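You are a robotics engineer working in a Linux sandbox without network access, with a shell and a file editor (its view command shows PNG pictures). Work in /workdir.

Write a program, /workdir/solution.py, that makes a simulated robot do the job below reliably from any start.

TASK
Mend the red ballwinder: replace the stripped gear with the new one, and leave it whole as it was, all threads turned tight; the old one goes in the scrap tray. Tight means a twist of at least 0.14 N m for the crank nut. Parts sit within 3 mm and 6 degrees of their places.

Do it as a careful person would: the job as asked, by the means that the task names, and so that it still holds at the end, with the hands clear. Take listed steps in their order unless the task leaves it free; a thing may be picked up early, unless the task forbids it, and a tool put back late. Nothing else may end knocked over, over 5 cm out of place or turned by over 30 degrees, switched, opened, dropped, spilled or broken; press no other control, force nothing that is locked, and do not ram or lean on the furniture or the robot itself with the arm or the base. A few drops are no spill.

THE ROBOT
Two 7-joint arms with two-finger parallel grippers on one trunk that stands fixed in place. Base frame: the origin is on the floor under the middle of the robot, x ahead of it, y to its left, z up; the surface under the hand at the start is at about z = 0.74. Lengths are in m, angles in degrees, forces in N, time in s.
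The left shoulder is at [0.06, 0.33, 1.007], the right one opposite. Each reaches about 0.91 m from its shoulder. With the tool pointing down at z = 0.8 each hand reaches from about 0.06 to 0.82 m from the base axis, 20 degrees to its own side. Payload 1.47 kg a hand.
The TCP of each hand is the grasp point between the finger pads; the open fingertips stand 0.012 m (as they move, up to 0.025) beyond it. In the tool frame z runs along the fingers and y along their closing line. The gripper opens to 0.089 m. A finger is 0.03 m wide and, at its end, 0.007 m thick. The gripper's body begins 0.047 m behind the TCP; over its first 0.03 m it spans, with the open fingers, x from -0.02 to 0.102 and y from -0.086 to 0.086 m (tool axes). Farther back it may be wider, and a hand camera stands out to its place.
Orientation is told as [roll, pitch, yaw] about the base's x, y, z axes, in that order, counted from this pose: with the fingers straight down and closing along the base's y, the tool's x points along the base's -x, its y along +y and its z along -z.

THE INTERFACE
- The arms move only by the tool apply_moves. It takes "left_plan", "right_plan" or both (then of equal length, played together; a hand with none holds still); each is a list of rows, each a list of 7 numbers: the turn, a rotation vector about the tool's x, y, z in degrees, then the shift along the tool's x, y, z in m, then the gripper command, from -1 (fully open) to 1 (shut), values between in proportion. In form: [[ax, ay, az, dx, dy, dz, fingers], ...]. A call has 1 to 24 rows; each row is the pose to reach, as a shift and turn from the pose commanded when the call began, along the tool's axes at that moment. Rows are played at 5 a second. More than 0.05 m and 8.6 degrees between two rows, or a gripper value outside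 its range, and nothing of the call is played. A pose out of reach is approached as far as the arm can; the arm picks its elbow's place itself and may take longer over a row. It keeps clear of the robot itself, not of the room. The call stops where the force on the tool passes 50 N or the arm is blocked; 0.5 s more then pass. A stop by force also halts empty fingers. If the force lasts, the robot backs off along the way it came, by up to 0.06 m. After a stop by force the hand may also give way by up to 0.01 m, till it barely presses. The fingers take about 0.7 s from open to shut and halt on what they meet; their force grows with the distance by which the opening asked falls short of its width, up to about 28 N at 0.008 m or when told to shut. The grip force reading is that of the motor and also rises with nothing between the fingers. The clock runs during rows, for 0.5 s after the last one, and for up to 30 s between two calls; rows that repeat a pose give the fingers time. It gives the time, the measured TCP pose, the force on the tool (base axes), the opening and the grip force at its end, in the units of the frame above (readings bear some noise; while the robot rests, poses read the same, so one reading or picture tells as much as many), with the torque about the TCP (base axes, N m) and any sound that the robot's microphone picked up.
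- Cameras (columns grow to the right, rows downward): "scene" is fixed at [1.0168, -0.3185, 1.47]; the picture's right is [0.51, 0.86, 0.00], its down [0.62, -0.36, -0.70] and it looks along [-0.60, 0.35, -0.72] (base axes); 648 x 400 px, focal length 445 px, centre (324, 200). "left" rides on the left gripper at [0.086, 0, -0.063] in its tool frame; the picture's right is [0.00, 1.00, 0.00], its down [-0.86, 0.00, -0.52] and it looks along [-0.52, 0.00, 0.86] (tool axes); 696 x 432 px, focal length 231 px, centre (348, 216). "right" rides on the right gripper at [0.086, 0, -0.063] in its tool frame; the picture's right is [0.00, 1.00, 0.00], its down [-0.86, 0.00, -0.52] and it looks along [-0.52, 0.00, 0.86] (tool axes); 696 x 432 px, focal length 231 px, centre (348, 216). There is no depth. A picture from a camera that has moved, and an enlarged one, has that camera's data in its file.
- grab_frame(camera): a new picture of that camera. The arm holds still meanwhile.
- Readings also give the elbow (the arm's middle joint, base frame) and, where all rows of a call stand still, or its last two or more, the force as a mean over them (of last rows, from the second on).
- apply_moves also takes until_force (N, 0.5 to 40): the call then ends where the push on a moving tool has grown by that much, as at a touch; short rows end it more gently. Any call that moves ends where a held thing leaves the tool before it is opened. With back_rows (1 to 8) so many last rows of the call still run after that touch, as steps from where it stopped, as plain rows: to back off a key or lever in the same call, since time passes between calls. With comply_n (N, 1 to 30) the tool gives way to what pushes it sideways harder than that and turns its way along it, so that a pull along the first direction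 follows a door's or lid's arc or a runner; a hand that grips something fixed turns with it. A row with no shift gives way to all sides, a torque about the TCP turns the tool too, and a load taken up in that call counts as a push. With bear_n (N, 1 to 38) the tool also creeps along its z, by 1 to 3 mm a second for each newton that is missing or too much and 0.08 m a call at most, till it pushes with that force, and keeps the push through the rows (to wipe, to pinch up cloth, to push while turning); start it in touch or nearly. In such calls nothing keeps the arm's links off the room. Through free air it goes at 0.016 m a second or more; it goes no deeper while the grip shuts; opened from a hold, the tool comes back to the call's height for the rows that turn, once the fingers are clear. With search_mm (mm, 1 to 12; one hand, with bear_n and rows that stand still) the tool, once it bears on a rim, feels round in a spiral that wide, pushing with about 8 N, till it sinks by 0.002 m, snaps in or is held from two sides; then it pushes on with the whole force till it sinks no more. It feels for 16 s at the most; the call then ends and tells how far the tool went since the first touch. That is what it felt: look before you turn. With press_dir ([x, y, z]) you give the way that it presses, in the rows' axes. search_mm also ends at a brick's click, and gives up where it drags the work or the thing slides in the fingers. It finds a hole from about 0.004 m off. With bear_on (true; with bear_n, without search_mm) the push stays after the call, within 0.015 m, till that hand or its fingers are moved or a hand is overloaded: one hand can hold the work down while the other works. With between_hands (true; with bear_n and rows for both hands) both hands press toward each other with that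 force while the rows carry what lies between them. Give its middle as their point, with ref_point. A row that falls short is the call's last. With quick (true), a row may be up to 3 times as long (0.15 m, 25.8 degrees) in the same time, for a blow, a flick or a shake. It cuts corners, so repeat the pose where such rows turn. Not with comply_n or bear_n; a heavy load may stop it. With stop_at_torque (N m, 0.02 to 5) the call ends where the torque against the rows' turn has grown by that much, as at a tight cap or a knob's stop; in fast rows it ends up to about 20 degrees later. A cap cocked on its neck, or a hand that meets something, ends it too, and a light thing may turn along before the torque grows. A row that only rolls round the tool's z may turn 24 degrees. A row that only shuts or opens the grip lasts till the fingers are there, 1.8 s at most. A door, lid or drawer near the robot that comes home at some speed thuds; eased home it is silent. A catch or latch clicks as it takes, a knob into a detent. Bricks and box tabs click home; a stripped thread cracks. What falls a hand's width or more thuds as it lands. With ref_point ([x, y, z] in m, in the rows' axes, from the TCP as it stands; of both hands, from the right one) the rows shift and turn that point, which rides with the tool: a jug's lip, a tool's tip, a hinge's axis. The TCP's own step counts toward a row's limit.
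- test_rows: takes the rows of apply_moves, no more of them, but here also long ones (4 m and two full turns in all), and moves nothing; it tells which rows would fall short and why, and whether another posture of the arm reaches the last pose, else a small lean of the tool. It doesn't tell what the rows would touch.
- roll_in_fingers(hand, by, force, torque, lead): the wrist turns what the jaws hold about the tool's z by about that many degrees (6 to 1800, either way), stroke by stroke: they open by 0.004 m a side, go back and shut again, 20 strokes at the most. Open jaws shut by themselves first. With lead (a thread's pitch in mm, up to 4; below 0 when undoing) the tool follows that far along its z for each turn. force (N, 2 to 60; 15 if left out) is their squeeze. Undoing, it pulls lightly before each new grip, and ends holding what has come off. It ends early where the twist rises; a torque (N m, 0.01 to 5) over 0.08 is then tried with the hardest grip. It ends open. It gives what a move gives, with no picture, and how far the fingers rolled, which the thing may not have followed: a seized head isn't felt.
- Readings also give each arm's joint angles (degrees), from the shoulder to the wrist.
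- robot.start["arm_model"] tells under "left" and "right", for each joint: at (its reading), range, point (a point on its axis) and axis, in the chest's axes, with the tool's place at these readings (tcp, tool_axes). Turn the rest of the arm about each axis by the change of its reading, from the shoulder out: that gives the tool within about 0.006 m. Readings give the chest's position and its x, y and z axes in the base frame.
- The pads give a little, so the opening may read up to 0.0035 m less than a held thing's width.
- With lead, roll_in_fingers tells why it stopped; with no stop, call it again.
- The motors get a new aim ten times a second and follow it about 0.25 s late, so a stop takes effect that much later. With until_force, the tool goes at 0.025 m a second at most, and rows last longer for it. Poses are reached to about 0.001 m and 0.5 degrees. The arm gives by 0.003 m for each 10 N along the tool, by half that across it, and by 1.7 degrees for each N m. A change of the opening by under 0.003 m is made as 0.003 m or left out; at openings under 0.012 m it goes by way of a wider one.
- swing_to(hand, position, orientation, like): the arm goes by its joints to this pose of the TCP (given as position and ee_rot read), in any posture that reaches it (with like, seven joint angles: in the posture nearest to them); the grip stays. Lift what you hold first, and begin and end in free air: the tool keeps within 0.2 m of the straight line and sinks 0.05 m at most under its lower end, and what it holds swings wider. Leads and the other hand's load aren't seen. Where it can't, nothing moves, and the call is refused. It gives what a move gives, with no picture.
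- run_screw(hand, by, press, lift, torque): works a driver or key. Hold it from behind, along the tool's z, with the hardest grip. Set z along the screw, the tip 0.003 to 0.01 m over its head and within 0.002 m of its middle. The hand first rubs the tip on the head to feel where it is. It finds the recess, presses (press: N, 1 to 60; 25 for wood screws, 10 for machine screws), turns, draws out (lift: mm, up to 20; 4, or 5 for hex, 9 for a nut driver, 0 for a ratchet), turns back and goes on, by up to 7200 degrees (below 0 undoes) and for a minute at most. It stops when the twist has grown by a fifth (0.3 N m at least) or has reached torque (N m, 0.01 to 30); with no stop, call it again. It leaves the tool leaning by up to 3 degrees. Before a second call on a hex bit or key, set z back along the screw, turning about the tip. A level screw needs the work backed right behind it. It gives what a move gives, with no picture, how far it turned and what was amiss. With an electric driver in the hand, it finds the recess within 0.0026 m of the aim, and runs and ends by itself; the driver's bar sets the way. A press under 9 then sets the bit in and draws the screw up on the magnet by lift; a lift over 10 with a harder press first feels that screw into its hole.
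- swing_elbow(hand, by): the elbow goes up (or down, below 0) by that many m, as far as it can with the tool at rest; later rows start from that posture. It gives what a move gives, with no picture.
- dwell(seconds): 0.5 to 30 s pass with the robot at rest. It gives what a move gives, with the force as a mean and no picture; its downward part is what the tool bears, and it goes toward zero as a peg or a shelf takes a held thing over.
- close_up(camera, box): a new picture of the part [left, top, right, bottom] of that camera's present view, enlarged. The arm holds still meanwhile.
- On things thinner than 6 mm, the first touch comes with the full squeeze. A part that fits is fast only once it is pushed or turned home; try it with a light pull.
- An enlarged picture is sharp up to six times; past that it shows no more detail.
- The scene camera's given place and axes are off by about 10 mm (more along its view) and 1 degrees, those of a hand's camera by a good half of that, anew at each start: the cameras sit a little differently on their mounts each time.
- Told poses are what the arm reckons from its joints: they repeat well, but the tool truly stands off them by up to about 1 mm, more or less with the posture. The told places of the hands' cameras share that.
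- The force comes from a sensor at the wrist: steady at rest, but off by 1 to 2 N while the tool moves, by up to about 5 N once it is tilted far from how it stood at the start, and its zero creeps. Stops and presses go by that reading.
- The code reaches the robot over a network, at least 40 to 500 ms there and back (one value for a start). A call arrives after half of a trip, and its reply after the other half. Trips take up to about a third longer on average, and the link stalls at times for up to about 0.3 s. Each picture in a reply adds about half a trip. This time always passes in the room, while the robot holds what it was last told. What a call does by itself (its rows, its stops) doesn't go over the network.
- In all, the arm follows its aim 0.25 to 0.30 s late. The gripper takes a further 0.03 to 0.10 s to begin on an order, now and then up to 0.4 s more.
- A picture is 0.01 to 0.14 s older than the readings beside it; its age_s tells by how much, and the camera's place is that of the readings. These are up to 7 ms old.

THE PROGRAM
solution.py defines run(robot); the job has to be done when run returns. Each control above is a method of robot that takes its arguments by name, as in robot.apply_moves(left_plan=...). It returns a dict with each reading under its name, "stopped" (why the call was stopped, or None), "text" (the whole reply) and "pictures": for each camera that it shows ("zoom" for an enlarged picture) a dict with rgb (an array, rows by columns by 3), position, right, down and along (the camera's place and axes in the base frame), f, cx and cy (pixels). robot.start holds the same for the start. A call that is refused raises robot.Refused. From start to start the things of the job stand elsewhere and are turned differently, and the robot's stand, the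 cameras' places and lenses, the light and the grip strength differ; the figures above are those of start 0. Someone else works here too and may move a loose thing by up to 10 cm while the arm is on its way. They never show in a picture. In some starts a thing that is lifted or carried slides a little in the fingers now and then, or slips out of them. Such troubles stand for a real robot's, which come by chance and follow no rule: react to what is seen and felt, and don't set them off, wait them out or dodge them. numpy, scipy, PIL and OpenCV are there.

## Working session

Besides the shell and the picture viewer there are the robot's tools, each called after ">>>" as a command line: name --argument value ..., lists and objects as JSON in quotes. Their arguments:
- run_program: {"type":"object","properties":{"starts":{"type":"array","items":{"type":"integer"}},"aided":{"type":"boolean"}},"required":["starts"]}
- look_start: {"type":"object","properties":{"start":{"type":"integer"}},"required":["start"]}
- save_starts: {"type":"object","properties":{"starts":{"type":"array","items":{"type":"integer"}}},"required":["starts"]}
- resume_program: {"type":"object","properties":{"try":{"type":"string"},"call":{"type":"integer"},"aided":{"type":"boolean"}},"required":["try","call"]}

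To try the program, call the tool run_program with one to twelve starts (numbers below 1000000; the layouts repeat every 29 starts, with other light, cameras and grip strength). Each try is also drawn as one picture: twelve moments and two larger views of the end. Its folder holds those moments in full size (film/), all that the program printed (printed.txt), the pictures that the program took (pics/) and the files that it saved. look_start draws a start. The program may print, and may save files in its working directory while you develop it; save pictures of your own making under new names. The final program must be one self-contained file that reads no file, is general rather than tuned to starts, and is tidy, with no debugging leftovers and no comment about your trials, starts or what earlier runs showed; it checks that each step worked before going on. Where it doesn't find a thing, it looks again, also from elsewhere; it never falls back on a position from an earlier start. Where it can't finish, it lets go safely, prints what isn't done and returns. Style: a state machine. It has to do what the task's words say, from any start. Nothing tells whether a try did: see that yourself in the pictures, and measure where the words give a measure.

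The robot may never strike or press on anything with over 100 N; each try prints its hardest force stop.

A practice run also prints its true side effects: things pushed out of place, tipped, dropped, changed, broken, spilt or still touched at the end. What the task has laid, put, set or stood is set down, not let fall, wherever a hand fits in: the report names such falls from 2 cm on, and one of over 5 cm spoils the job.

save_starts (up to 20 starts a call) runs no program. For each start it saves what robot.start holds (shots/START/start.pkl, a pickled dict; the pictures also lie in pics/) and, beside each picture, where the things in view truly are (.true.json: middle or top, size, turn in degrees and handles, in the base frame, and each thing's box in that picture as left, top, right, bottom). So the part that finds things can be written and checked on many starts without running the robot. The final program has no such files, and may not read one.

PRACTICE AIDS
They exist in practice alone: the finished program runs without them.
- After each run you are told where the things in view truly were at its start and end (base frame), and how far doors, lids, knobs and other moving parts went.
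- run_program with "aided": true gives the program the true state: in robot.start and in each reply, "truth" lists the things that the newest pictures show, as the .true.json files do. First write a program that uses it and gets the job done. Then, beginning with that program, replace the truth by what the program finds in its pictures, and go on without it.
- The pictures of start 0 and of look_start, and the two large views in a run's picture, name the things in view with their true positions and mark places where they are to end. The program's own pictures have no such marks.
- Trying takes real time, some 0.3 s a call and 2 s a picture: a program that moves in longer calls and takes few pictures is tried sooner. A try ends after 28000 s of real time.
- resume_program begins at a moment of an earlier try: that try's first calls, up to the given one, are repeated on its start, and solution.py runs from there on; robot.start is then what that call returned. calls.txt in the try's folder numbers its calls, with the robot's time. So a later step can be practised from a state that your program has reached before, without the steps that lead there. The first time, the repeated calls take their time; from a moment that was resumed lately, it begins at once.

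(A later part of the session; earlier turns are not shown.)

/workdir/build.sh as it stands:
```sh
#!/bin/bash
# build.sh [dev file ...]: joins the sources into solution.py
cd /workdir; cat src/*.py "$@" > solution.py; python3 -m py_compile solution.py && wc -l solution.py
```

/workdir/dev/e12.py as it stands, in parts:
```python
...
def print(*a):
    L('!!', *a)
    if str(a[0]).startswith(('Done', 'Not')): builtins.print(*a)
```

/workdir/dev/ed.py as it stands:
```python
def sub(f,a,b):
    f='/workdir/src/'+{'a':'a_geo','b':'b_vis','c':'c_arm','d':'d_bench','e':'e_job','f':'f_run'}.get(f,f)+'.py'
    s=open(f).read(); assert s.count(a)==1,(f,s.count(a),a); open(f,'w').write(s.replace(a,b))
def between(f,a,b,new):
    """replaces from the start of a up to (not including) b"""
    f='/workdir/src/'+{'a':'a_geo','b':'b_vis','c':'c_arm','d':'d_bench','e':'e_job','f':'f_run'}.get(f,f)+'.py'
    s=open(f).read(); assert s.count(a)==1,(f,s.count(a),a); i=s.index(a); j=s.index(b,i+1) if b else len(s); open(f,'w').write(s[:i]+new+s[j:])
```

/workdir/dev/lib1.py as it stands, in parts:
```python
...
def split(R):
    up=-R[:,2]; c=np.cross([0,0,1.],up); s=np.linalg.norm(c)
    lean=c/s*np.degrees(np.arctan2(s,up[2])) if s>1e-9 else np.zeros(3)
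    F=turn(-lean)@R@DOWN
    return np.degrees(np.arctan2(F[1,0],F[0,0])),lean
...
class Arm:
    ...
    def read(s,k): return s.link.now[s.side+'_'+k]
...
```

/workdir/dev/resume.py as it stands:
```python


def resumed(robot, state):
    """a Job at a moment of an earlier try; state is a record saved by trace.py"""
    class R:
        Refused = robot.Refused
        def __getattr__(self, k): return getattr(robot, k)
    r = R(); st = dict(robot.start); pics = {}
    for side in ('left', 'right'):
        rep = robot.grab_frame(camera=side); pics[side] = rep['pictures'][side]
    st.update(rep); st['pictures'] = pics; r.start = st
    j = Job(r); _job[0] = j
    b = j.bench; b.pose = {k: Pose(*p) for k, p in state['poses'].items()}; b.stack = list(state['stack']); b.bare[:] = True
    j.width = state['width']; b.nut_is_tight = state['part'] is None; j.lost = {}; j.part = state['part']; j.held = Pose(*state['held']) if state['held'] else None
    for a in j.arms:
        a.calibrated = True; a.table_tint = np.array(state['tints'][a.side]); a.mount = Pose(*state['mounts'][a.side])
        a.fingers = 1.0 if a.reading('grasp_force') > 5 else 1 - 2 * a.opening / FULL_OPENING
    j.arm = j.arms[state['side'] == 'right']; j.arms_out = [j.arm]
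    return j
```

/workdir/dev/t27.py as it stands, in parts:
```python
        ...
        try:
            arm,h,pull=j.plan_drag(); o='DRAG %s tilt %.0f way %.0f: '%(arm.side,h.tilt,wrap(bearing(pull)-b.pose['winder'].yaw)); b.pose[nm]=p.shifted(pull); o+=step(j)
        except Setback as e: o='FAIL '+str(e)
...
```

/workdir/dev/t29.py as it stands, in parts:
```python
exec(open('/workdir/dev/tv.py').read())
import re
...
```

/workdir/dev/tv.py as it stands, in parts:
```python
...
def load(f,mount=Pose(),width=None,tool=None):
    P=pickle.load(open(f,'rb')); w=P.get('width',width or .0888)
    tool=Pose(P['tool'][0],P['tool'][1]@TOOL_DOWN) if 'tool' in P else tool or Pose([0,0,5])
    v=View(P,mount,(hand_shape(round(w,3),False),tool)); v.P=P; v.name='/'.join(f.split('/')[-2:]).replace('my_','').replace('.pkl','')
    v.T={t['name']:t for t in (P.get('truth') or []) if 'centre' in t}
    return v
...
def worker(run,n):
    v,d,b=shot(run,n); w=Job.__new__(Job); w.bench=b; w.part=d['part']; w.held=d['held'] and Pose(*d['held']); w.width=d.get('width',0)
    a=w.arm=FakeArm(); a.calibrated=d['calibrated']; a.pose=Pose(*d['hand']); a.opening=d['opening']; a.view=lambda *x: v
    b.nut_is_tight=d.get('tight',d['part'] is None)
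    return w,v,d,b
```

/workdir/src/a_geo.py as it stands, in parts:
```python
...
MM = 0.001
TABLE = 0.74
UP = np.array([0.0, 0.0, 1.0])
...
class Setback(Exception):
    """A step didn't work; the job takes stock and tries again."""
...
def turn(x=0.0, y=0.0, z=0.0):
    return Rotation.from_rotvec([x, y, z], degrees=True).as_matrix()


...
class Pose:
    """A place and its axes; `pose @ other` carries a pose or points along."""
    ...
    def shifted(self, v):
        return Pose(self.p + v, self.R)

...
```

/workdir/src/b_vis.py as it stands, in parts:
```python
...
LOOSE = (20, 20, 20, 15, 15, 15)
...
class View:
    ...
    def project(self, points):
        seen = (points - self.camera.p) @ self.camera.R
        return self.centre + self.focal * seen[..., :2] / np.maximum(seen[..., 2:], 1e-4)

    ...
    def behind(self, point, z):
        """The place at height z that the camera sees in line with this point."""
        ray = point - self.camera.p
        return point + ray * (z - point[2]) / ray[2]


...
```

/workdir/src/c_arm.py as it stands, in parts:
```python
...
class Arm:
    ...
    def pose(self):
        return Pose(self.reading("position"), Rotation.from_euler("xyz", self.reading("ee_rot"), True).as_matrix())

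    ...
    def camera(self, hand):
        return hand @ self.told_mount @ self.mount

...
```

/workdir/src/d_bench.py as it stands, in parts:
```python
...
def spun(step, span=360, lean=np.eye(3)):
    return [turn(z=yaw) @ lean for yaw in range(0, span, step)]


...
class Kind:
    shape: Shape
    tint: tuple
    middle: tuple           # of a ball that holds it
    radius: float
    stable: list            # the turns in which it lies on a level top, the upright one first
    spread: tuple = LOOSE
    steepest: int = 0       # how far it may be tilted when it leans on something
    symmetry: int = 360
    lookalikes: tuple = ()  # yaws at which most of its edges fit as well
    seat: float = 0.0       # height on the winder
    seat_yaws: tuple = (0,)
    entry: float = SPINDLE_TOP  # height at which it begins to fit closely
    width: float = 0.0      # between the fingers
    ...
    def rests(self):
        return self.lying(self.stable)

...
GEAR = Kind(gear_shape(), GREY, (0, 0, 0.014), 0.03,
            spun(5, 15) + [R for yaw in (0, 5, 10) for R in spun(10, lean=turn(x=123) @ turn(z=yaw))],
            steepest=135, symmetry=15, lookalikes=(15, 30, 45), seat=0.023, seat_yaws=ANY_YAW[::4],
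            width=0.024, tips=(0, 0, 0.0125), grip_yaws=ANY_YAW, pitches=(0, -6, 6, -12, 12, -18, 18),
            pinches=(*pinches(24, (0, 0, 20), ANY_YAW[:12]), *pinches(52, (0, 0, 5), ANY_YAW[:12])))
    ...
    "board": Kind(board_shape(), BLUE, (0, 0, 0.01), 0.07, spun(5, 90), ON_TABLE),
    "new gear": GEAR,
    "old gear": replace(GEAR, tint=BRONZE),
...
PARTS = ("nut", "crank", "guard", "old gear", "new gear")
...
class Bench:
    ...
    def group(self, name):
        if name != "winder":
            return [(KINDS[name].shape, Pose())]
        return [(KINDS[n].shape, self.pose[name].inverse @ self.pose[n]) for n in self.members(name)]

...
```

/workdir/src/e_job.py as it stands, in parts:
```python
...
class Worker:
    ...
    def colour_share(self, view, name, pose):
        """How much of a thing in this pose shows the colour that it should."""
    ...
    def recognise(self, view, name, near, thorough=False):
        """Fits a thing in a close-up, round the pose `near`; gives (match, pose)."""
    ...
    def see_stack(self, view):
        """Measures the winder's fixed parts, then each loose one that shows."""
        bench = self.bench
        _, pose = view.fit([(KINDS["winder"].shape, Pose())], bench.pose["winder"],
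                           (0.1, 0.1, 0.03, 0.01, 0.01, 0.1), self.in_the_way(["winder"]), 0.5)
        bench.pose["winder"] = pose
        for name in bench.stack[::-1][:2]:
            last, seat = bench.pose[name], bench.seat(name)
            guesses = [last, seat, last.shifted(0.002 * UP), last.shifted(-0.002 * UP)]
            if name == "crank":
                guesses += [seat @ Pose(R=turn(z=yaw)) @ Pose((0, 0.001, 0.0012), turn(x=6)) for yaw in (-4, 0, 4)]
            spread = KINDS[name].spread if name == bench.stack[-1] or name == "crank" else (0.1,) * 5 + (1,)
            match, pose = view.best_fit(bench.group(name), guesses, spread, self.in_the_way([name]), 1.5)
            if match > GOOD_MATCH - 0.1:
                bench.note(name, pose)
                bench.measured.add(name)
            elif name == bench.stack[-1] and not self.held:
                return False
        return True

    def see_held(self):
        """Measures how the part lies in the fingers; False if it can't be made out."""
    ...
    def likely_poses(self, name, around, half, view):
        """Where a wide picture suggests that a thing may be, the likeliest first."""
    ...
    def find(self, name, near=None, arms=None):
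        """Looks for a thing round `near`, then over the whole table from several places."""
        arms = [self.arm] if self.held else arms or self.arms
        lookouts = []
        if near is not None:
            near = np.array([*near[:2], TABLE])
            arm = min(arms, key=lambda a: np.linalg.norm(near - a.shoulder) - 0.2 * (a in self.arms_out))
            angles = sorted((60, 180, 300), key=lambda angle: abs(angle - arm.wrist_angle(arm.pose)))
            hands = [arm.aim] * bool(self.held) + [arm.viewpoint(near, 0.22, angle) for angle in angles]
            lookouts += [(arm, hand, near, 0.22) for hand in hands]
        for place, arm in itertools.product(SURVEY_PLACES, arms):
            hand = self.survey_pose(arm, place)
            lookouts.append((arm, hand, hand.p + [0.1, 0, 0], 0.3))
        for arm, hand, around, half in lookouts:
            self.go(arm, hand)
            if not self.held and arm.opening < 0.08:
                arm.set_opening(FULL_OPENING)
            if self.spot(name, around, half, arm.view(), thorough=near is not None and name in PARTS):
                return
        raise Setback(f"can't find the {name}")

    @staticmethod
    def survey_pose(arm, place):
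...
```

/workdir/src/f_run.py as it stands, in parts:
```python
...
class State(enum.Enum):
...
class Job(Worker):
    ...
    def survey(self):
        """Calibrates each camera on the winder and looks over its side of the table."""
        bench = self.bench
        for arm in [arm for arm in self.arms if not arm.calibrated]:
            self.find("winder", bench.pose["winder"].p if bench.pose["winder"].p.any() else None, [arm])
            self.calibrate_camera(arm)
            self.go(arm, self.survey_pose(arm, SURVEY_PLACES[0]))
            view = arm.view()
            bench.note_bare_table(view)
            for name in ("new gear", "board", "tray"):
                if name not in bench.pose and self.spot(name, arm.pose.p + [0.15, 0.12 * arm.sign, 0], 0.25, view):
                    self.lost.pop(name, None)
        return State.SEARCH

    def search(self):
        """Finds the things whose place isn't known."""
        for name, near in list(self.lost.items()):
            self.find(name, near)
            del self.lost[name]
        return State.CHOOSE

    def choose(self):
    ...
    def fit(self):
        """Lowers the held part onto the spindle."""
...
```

View /tmp/m.png

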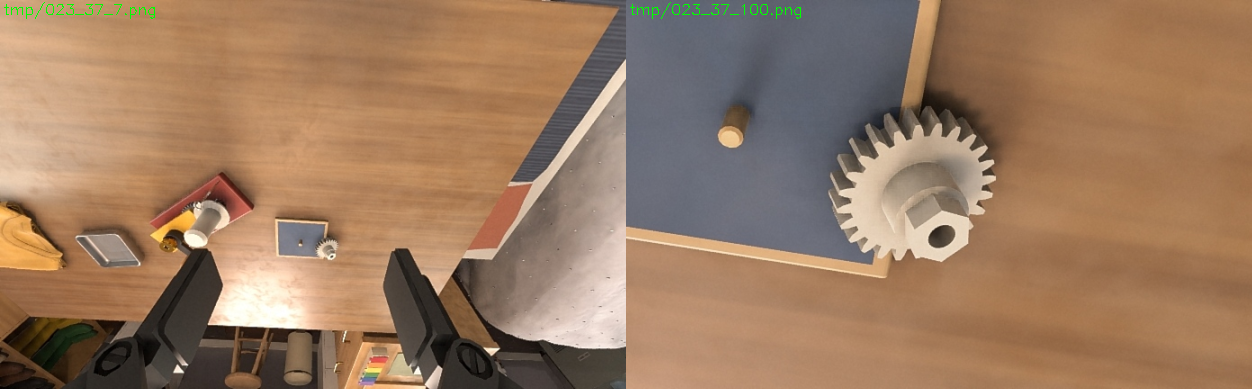

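```bash
cd /workdir && cat > dev/t31.py <<'EOF'
# the first close-ups that show the new gear: is it recognised from a poor guess?
exec(open('/workdir/dev/tv.py').read())
import re
runs=sorted(glob.glob('/workdir/runs/0[12][0137]_*/my_log.txt')); runs=[f for f in runs if f.split('/')[3][:3] in('017','020','021','023')]
for f in runs[int(sys.argv[1])::2]:
    run=f.split('/')[3]; t=open(f).read()
    R=re.findall(r'recognise (\d+) new gear \S+ ([\d.]+) \[([^\]]*)\] yaw (\S+) lean \(([^)]*)\)',t)
    ok=[r for r in R if float(r[1])>.6]
    if not ok: continue
    r=ok[0]; true=Pose(np.array(r[2].split(),float)*MM,turn(*map(float,r[4].split()))@turn(z=float(r[3]))); out=[]
    if true.tilt<5 and int(r[0])<27: continue
    for q in R[:R.index(r)+1]:
        w,v,d,b=worker(run,int(q[0])); u=v.project(true@GEAR.middle)
        if np.linalg.norm(u-[348,216])>110: continue
        ray=v.camera.R@np.r_[([348,216]-v.centre)/v.focal,1]; c=v.behind(v.camera.p+ray,TABLE+.02)
        t0=time.time(); m,p=w.recognise(v,'new gear',GEAR.rests[-1].shifted(c-.02*UP)); out.append('%s>%.2f(%.0fs)'%(q[1][:4],m,time.time()-t0))
    print(run,'tilt %.0f'%true.tilt,'pic',r[0],' '.join(out),flush=True)
EOF
cat > /tmp/e1.py <<'EOF'
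exec(open('/workdir/dev/ed.py').read())
sub('d','''            spun(5, 15) + [R for yaw in (0, 5, 10) for R in spun(10, lean=turn(x=123) @ turn(z=yaw))],
''','''            spun(5, 15) + [R for tilt, step in ((18, 15), (123, 10)) for yaw in (0, 5, 10)
                           for R in spun(step, lean=turn(x=tilt) @ turn(z=yaw))],
''')
sub('d','# the turns in which it lies on a level top, the upright one first','# the turns in which it commonly lies, the upright one first')
sub('e','thorough=near is not None and name in PARTS','thorough=name in PARTS')
sub('f','''        for name, near in list(self.lost.items()):
            self.find(name, near)
''','''        for name, near in list(self.lost.items()):
            if not (self.find(name, near) or self.find(name, near)):
                print(f"Can't find the {name}.")
                return State.GIVE_UP
''')
sub('f','''            self.find("winder", bench.pose["winder"].p if bench.pose["winder"].p.any() else None, [arm])
''','''            if not self.find("winder", bench.pose["winder"].p if bench.pose["winder"].p.any() else None, [arm]):
                raise Setback(f"the {arm.side} camera can't find the winder")
''')
sub('e','''                return
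        raise Setback(f"can't find the {name}")
''','''                return True
        return False
''')
EOF
python3 /tmp/e1.py; sed -i 's/    b=Bench(); b.pose={k:Pose(\*p) for k,p in d\[.poses.\].items()}; b.stack=d\[.stack.\]$/&; b.measured=set(b.stack)/' dev/tv.py; sed -i "s/b.bare\[:\] = True/b.bare[:] = True; b.measured = set(b.stack)/" dev/resume.py; ./build.sh; (python3 dev/t31.py 0 > /tmp/a.txt & python3 dev/t31.py 1 > /tmp/b.txt; wait; cat /tmp/a.txt /tmp/b.txt); for d in runs/017_* runs/02[013]_*; do grep -m1 '== UNSCREW' $d/my_log.txt | awk '{printf "%d ",$1}'; done
```

```text
1878 solution.py
017_start101 tilt 15 pic 053 0.00>0.79(3s) 0.00>0.79(2s) 0.00>0.79(2s) 0.00>0.78(2s) 0.00>0.78(2s) 0.47>0.81(2s) 0.00>0.80(2s) 0.00>0.85(2s) 0.84>0.84(2s)
017_start103 tilt 0 pic 027 0.00>0.00(2s) 0.00>0.00(2s) 0.84>0.85(2s)
017_start105 tilt 0 pic 027 0.00>0.43(2s) 0.00>0.00(2s) 0.00>0.00(2s) 0.84>0.84(2s)
017_start107 tilt 21 pic 008 0.91>0.90(2s)
017_start109 tilt 0 pic 036 0.00>0.00(2s) 0.00>0.45(2s) 0.91>0.91(2s)
017_start111 tilt 0 pic 029 0.00>0.00(2s) 0.00>0.41(2s) 0.00>0.00(2s) 0.84>0.84(2s)
020_start0 tilt 0 pic 028 0.00>0.42(2s) 0.00>0.40(2s) 0.00>0.00(2s) 0.82>0.83(2s)
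020_start10 tilt 0 pic 029 0.00>0.00(2s) 0.00>0.00(2s) 0.00>0.00(2s) 0.87>0.87(2s)
020_start12 tilt 15 pic 059 0.00>0.83(2s) 0.00>0.82(2s) 0.00>0.81(2s) 0.00>0.82(2s) 0.00>0.82(2s) 0.00>0.82(2s) 0.00>0.82(2s) 0.00>0.80(3s) 0.00>0.81(3s) 0.00>0.84(3s) 0.00>0.85(3s) 0.77>0.77(2s)
020_start4 tilt 0 pic 030 0.00>0.00(2s) 0.00>0.43(3s) 0.00>0.00(2s) 0.81>0.80(2s)
020_start6 tilt 0 pic 030 0.00>0.00(2s) 0.00>0.00(2s) 0.89>0.89(2s)
020_start8 tilt 22 pic 027 0.00>0.85(3s) 0.00>0.87(2s) 0.00>0.86(3s) 0.85>0.85(2s)
021_start13 tilt 0 pic 027 0.00>0.00(3s) 0.00>0.00(2s) 0.00>0.00(2s) 0.80>0.80(2s)
021_start15 tilt 0 pic 030 0.00>0.00(2s) 0.00>0.00(2s) 0.00>0.00(2s) 0.00>0.00(2s) 0.82>0.82(2s)
021_start18 tilt 0 pic 029 0.00>0.00(2s) 0.00>0.00(2s) 0.83>0.83(2s)
021_start2 tilt 0 pic 027 0.00>0.00(2s) 0.00>0.00(2s) 0.00>0.00(2s) 0.00>0.00(2s) 0.83>0.83(3s)
021_start21 tilt 0 pic 027 0.00>0.00(2s) 0.00>0.00(2s) 0.00>0.47(2s) 0.84>0.84(2s)
021_start23 tilt 0 pic 028 0.00>0.00(2s) 0.00>0.00(2s) 0.00>0.00(2s) 0.78>0.79(2s)
023_start16 tilt 0 pic 029 0.00>0.50(2s) 0.00>0.00(2s) 0.00>0.00(2s) 0.87>0.87(2s)
023_start20 tilt 21 pic 008 0.89>0.91(2s)
023_start25 tilt 19 pic 062 0.00>0.58(2s) 0.00>0.91(2s) 0.00>0.88(2s) 0.00>0.86(2s) 0.00>0.85(2s) 0.00>0.87(2s) 0.00>0.88(2s) 0.84>0.85(2s)
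023_start27 tilt 0 pic 031 0.00>0.00(2s) 0.00>0.00(2s) 0.00>0.00(2s) 0.87>0.87(2s)
023_start3 tilt 16 pic 055 0.00>0.85(2s) 0.00>0.85(2s) 0.00>0.85(2s) 0.00>0.84(2s) 0.00>0.84(2s) 0.00>0.80(2s) 0.00>0.79(2s) 0.00>0.79(2s) 0.84>0.85(2s)
023_start33 tilt 0 pic 027 0.00>0.00(2s) 0.00>0.47(2s) 0.00>0.00(2s) 0.85>0.86(2s)
017_start102 tilt 0 pic 029 0.00>0.00(2s) 0.00>0.00(2s) 0.00>0.00(2s) 0.00>0.00(2s) 0.77>0.78(2s)
017_start106 tilt 0 pic 030 0.00>0.00(2s) 0.00>0.00(2s) 0.00>0.00(2s) 0.00>0.00(2s) 0.84>0.85(2s)
017_start108 tilt 0 pic 028 0.00>0.47(2s) 0.00>0.46(2s) 0.00>0.00(2s) 0.00>0.00(2s) 0.83>0.82(2s)
017_start110 tilt 0 pic 031 0.00>0.00(2s) 0.00>0.00(2s) 0.88>0.89(2s)
017_start112 tilt 19 pic 008 0.88>0.88(2s)
020_start1 tilt 18 pic 039 0.00>0.83(2s) 0.00>0.83(2s) 0.00>0.83(2s) 0.00>0.83(2s) 0.86>0.88(3s)
020_start11 tilt 17 pic 051 0.00>0.83(2s) 0.00>0.82(2s) 0.00>0.82(2s) 0.00>0.83(2s) 0.00>0.83(2s) 0.00>0.83(3s) 0.00>0.84(2s) 0.00>0.85(2s) 0.00>0.85(2s) 0.00>0.87(3s) 0.00>0.86(2s) 0.86>0.86(2s)
020_start2 tilt 0 pic 028 0.00>0.00(2s) 0.00>0.00(3s) 0.00>0.00(2s) 0.00>0.00(2s) 0.85>0.85(2s)
020_start5 tilt 0 pic 027 0.00>0.00(2s) 0.00>0.42(2s) 0.00>0.00(2s) 0.00>0.00(2s) 0.84>0.85(2s)
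020_start9 tilt 0 pic 027 0.00>0.00(2s) 0.00>0.00(3s) 0.00>0.42(2s) 0.82>0.83(2s)
021_start14 tilt 15 pic 040 0.00>0.72(3s) 0.00>0.72(3s) 0.00>0.69(3s) 0.00>0.70(2s) 0.00>0.71(2s) 0.74>0.75(3s)
021_start17 tilt 0 pic 036 0.00>0.00(2s) 0.00>0.00(2s) 0.00>0.00(2s) 0.85>0.86(2s)
021_start19 tilt 0 pic 040 0.00>0.00(3s) 0.00>0.00(2s) 0.00>0.00(2s) 0.00>0.00(2s) 0.83>0.83(2s)
021_start20 tilt 21 pic 008 0.89>0.90(2s)
021_start22 tilt 0 pic 036 0.00>0.00(2s) 0.00>0.00(2s) 0.81>0.81(2s)
021_start5 tilt 0 pic 028 0.00>0.48(2s) 0.00>0.00(2s) 0.00>0.00(2s) 0.85>0.85(2s)
023_start19 tilt 1 pic 040 0.00>0.00(2s) 0.00>0.00(2s) 0.00>0.00(3s) 0.00>0.00(2s) 0.83>0.82(2s)
023_start24 tilt 0 pic 027 0.00>0.00(2s) 0.00>0.00(2s) 0.00>0.00(2s) 0.84>0.85(2s)
023_start26 tilt 0 pic 029 0.00>0.00(2s) 0.00>0.00(2s) 0.00>0.00(2s) 0.00>0.00(2s) 0.83>0.84(2s)
023_start28 tilt 0 pic 034 0.00>0.00(2s) 0.00>0.00(2s) 0.00>0.00(2s) 0.87>0.87(2s)
023_start30 tilt 17 pic 039 0.00>0.80(2s) 0.00>0.80(2s) 0.00>0.80(2s) 0.00>0.80(2s) 0.61>0.79(2s)
023_start37 tilt 22 pic 100 0.00>0.87(2s) 0.00>0.86(2s) 0.00>0.85(2s) 0.00>0.87(2s) 0.00>0.86(2s) 0.00>0.87(2s) 0.00>0.89(2s) 0.00>0.86(2s) 0.00>0.84(2s) 0.00>0.83(2s) 0.00>0.88(2s) 0.00>0.87(2s) 0.00>0.86(2s) 0.00>0.84(2s) 0.00>0.85(2s) 0.85>0.86(2s)
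212 99 111 105 121 76 122 138 117 103 108 106 154 97 191 222 114 117 105 103 104 112 123 104 135 125 118 106 136 115 76 107 122 108 105 123 150 79 116 222 112 123 138 203 174 107 366 
```

```bash
cd /workdir && cat > dev/t32.py <<'EOF'
# the first calibrated wide picture that shows the new gear: how does the wide search rank it?
exec(open('/workdir/dev/tv.py').read())
import re
runs=sorted(glob.glob('/workdir/runs/0*/my_log.txt')); runs=[f for f in runs if f.split('/')[3][:3] in('017','020','021','023')]
for f in runs[int(sys.argv[1])::int(sys.argv[2])]:
    run=f.split('/')[3]; t=open(f).read()
    R=re.findall(r'recognise (\d+) new gear \S+ ([\d.]+) \[([^\]]*)\] yaw (\S+) lean \(([^)]*)\)',t)
    ok=[r for r in R if float(r[1])>.6]
    if not ok: continue
    r=ok[0]; true=Pose(np.array(r[2].split(),float)*MM,turn(*map(float,r[4].split()))@turn(z=float(r[3])))
    for n in range(5,40):
        d=pickle.load(open('/workdir/runs/%s/my_%03d.pkl'%(run,n),'rb'))
        if d['P']['f']<260 and d['calibrated'] and (d['side']=='left')==(true.p[1]>0): break
    w,v,d,b=worker(run,n); sg=np.sign(true.p[1]); around=w.arm.pose.p+[.15,.12*sg,0]; G=b.group('new gear')
    dist=lambda q:int(1000*np.linalg.norm(v.behind(q@GEAR.middle,.76)-v.behind(true@GEAR.middle,.76)))
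    L=w.likely_poses('new gear',around,.25,v)
    print(run[:3]+run[9:],'t%.0f'%true.tilt,'true %.2f/%.1f'%(v.fit(G,true,LOOSE)[0],w.colour_share(v,'new gear',true)),' '.join('%d:%.2f/%.1f'%(dist(q),v.fit(G,q,LOOSE)[0],w.colour_share(v,'new gear',q)) for q in L),flush=True)
EOF
(python3 dev/t32.py 0 4 > /tmp/a.txt & python3 dev/t32.py 1 4 > /tmp/b.txt; wait; cat /tmp/a.txt /tmp/b.txt)
```

```text
017101 t15 true 0.73/1.0 2:0.74/1.0 15:0.54/0.8 21:0.50/0.8 156:0.40/1.0
017105 t0 true 0.70/1.0 0:0.68/1.0 150:0.42/0.5 22:0.48/0.8 195:0.53/0.2
017109 t0 true 0.68/1.0 103:0.65/0.5 1:0.65/1.0 120:0.63/0.5 17:0.60/0.9
0200 t0 true 0.72/1.0 0:0.71/1.0 7:0.52/0.7 5:0.55/1.0
02012 t15 true 0.71/1.0 0:0.71/1.0 14:0.57/0.9 2:0.55/1.0 233:0.58/0.3
0206 t0 true 0.73/1.0 0:0.73/1.0 35:0.51/0.8 295:0.50/0.6 285:0.47/1.0
02113 t0 true 0.72/1.0 17:0.57/0.9 0:0.72/1.0 12:0.43/0.8 215:0.47/0.5
02118 t0 true 0.75/1.0 0:0.72/1.0 18:0.51/0.8 28:0.56/0.8
02121 t0 true 0.72/1.0 13:0.51/1.0 0:0.70/1.0 30:0.46/0.9 11:0.48/0.9
02316 t0 true 0.64/1.0 11:0.50/0.8 13:0.58/1.0 64:0.43/0.7 148:0.43/0.7
02325 t19 true 0.64/1.0 36:0.42/0.9 39:0.35/0.9 19:0.43/1.0 132:0.56/0.5
0233 t16 true 0.61/1.0 1:0.62/1.0 8:0.42/1.0 15:0.44/0.9 7:0.45/0.8
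017102 t0 true 0.72/1.0 0:0.71/1.0 14:0.62/1.0 14:0.55/0.9 10:0.55/1.0
017106 t0 true 0.64/1.0 25:0.51/0.9 10:0.47/1.0 33:0.50/0.9 117:0.64/0.5
017110 t0 true 0.69/1.0 0:0.68/1.0 121:0.60/0.5 244:0.53/0.8 225:0.42/0.8
0201 t18 true 0.70/1.0 17:0.57/1.0 8:0.51/1.0 257:0.48/0.9 262:0.50/0.8
0202 t0 true 0.68/1.0 0:0.64/1.0 10:0.52/0.9 13:0.51/1.0 6:0.50/1.0
0207 t0 true 0.69/1.0 0:0.63/1.0 7:0.53/1.0 5:0.58/0.9 13:0.52/0.8
02114 t15 true 0.56/1.0 2:0.51/1.0 13:0.51/0.9 14:0.45/1.0 167:0.51/0.7
02119 t0 true 0.60/1.0 17:0.56/0.9 34:0.55/0.9 96:0.46/0.5 117:0.47/0.5
02122 t0 true 0.64/1.0 27:0.48/0.8 17:0.58/0.9 97:0.55/0.4 39:0.39/0.6
02319 t1 true 0.59/1.0 35:0.57/0.9 15:0.54/1.0 120:0.48/0.5 130:0.58/0.5
02326 t0 true 0.62/1.0 0:0.61/1.0 32:0.61/0.8 13:0.49/0.8 10:0.52/0.8
02330 t17 true 0.65/1.0 240:0.53/0.7 1:0.58/1.0 232:0.52/0.6 245:0.42/0.3
```

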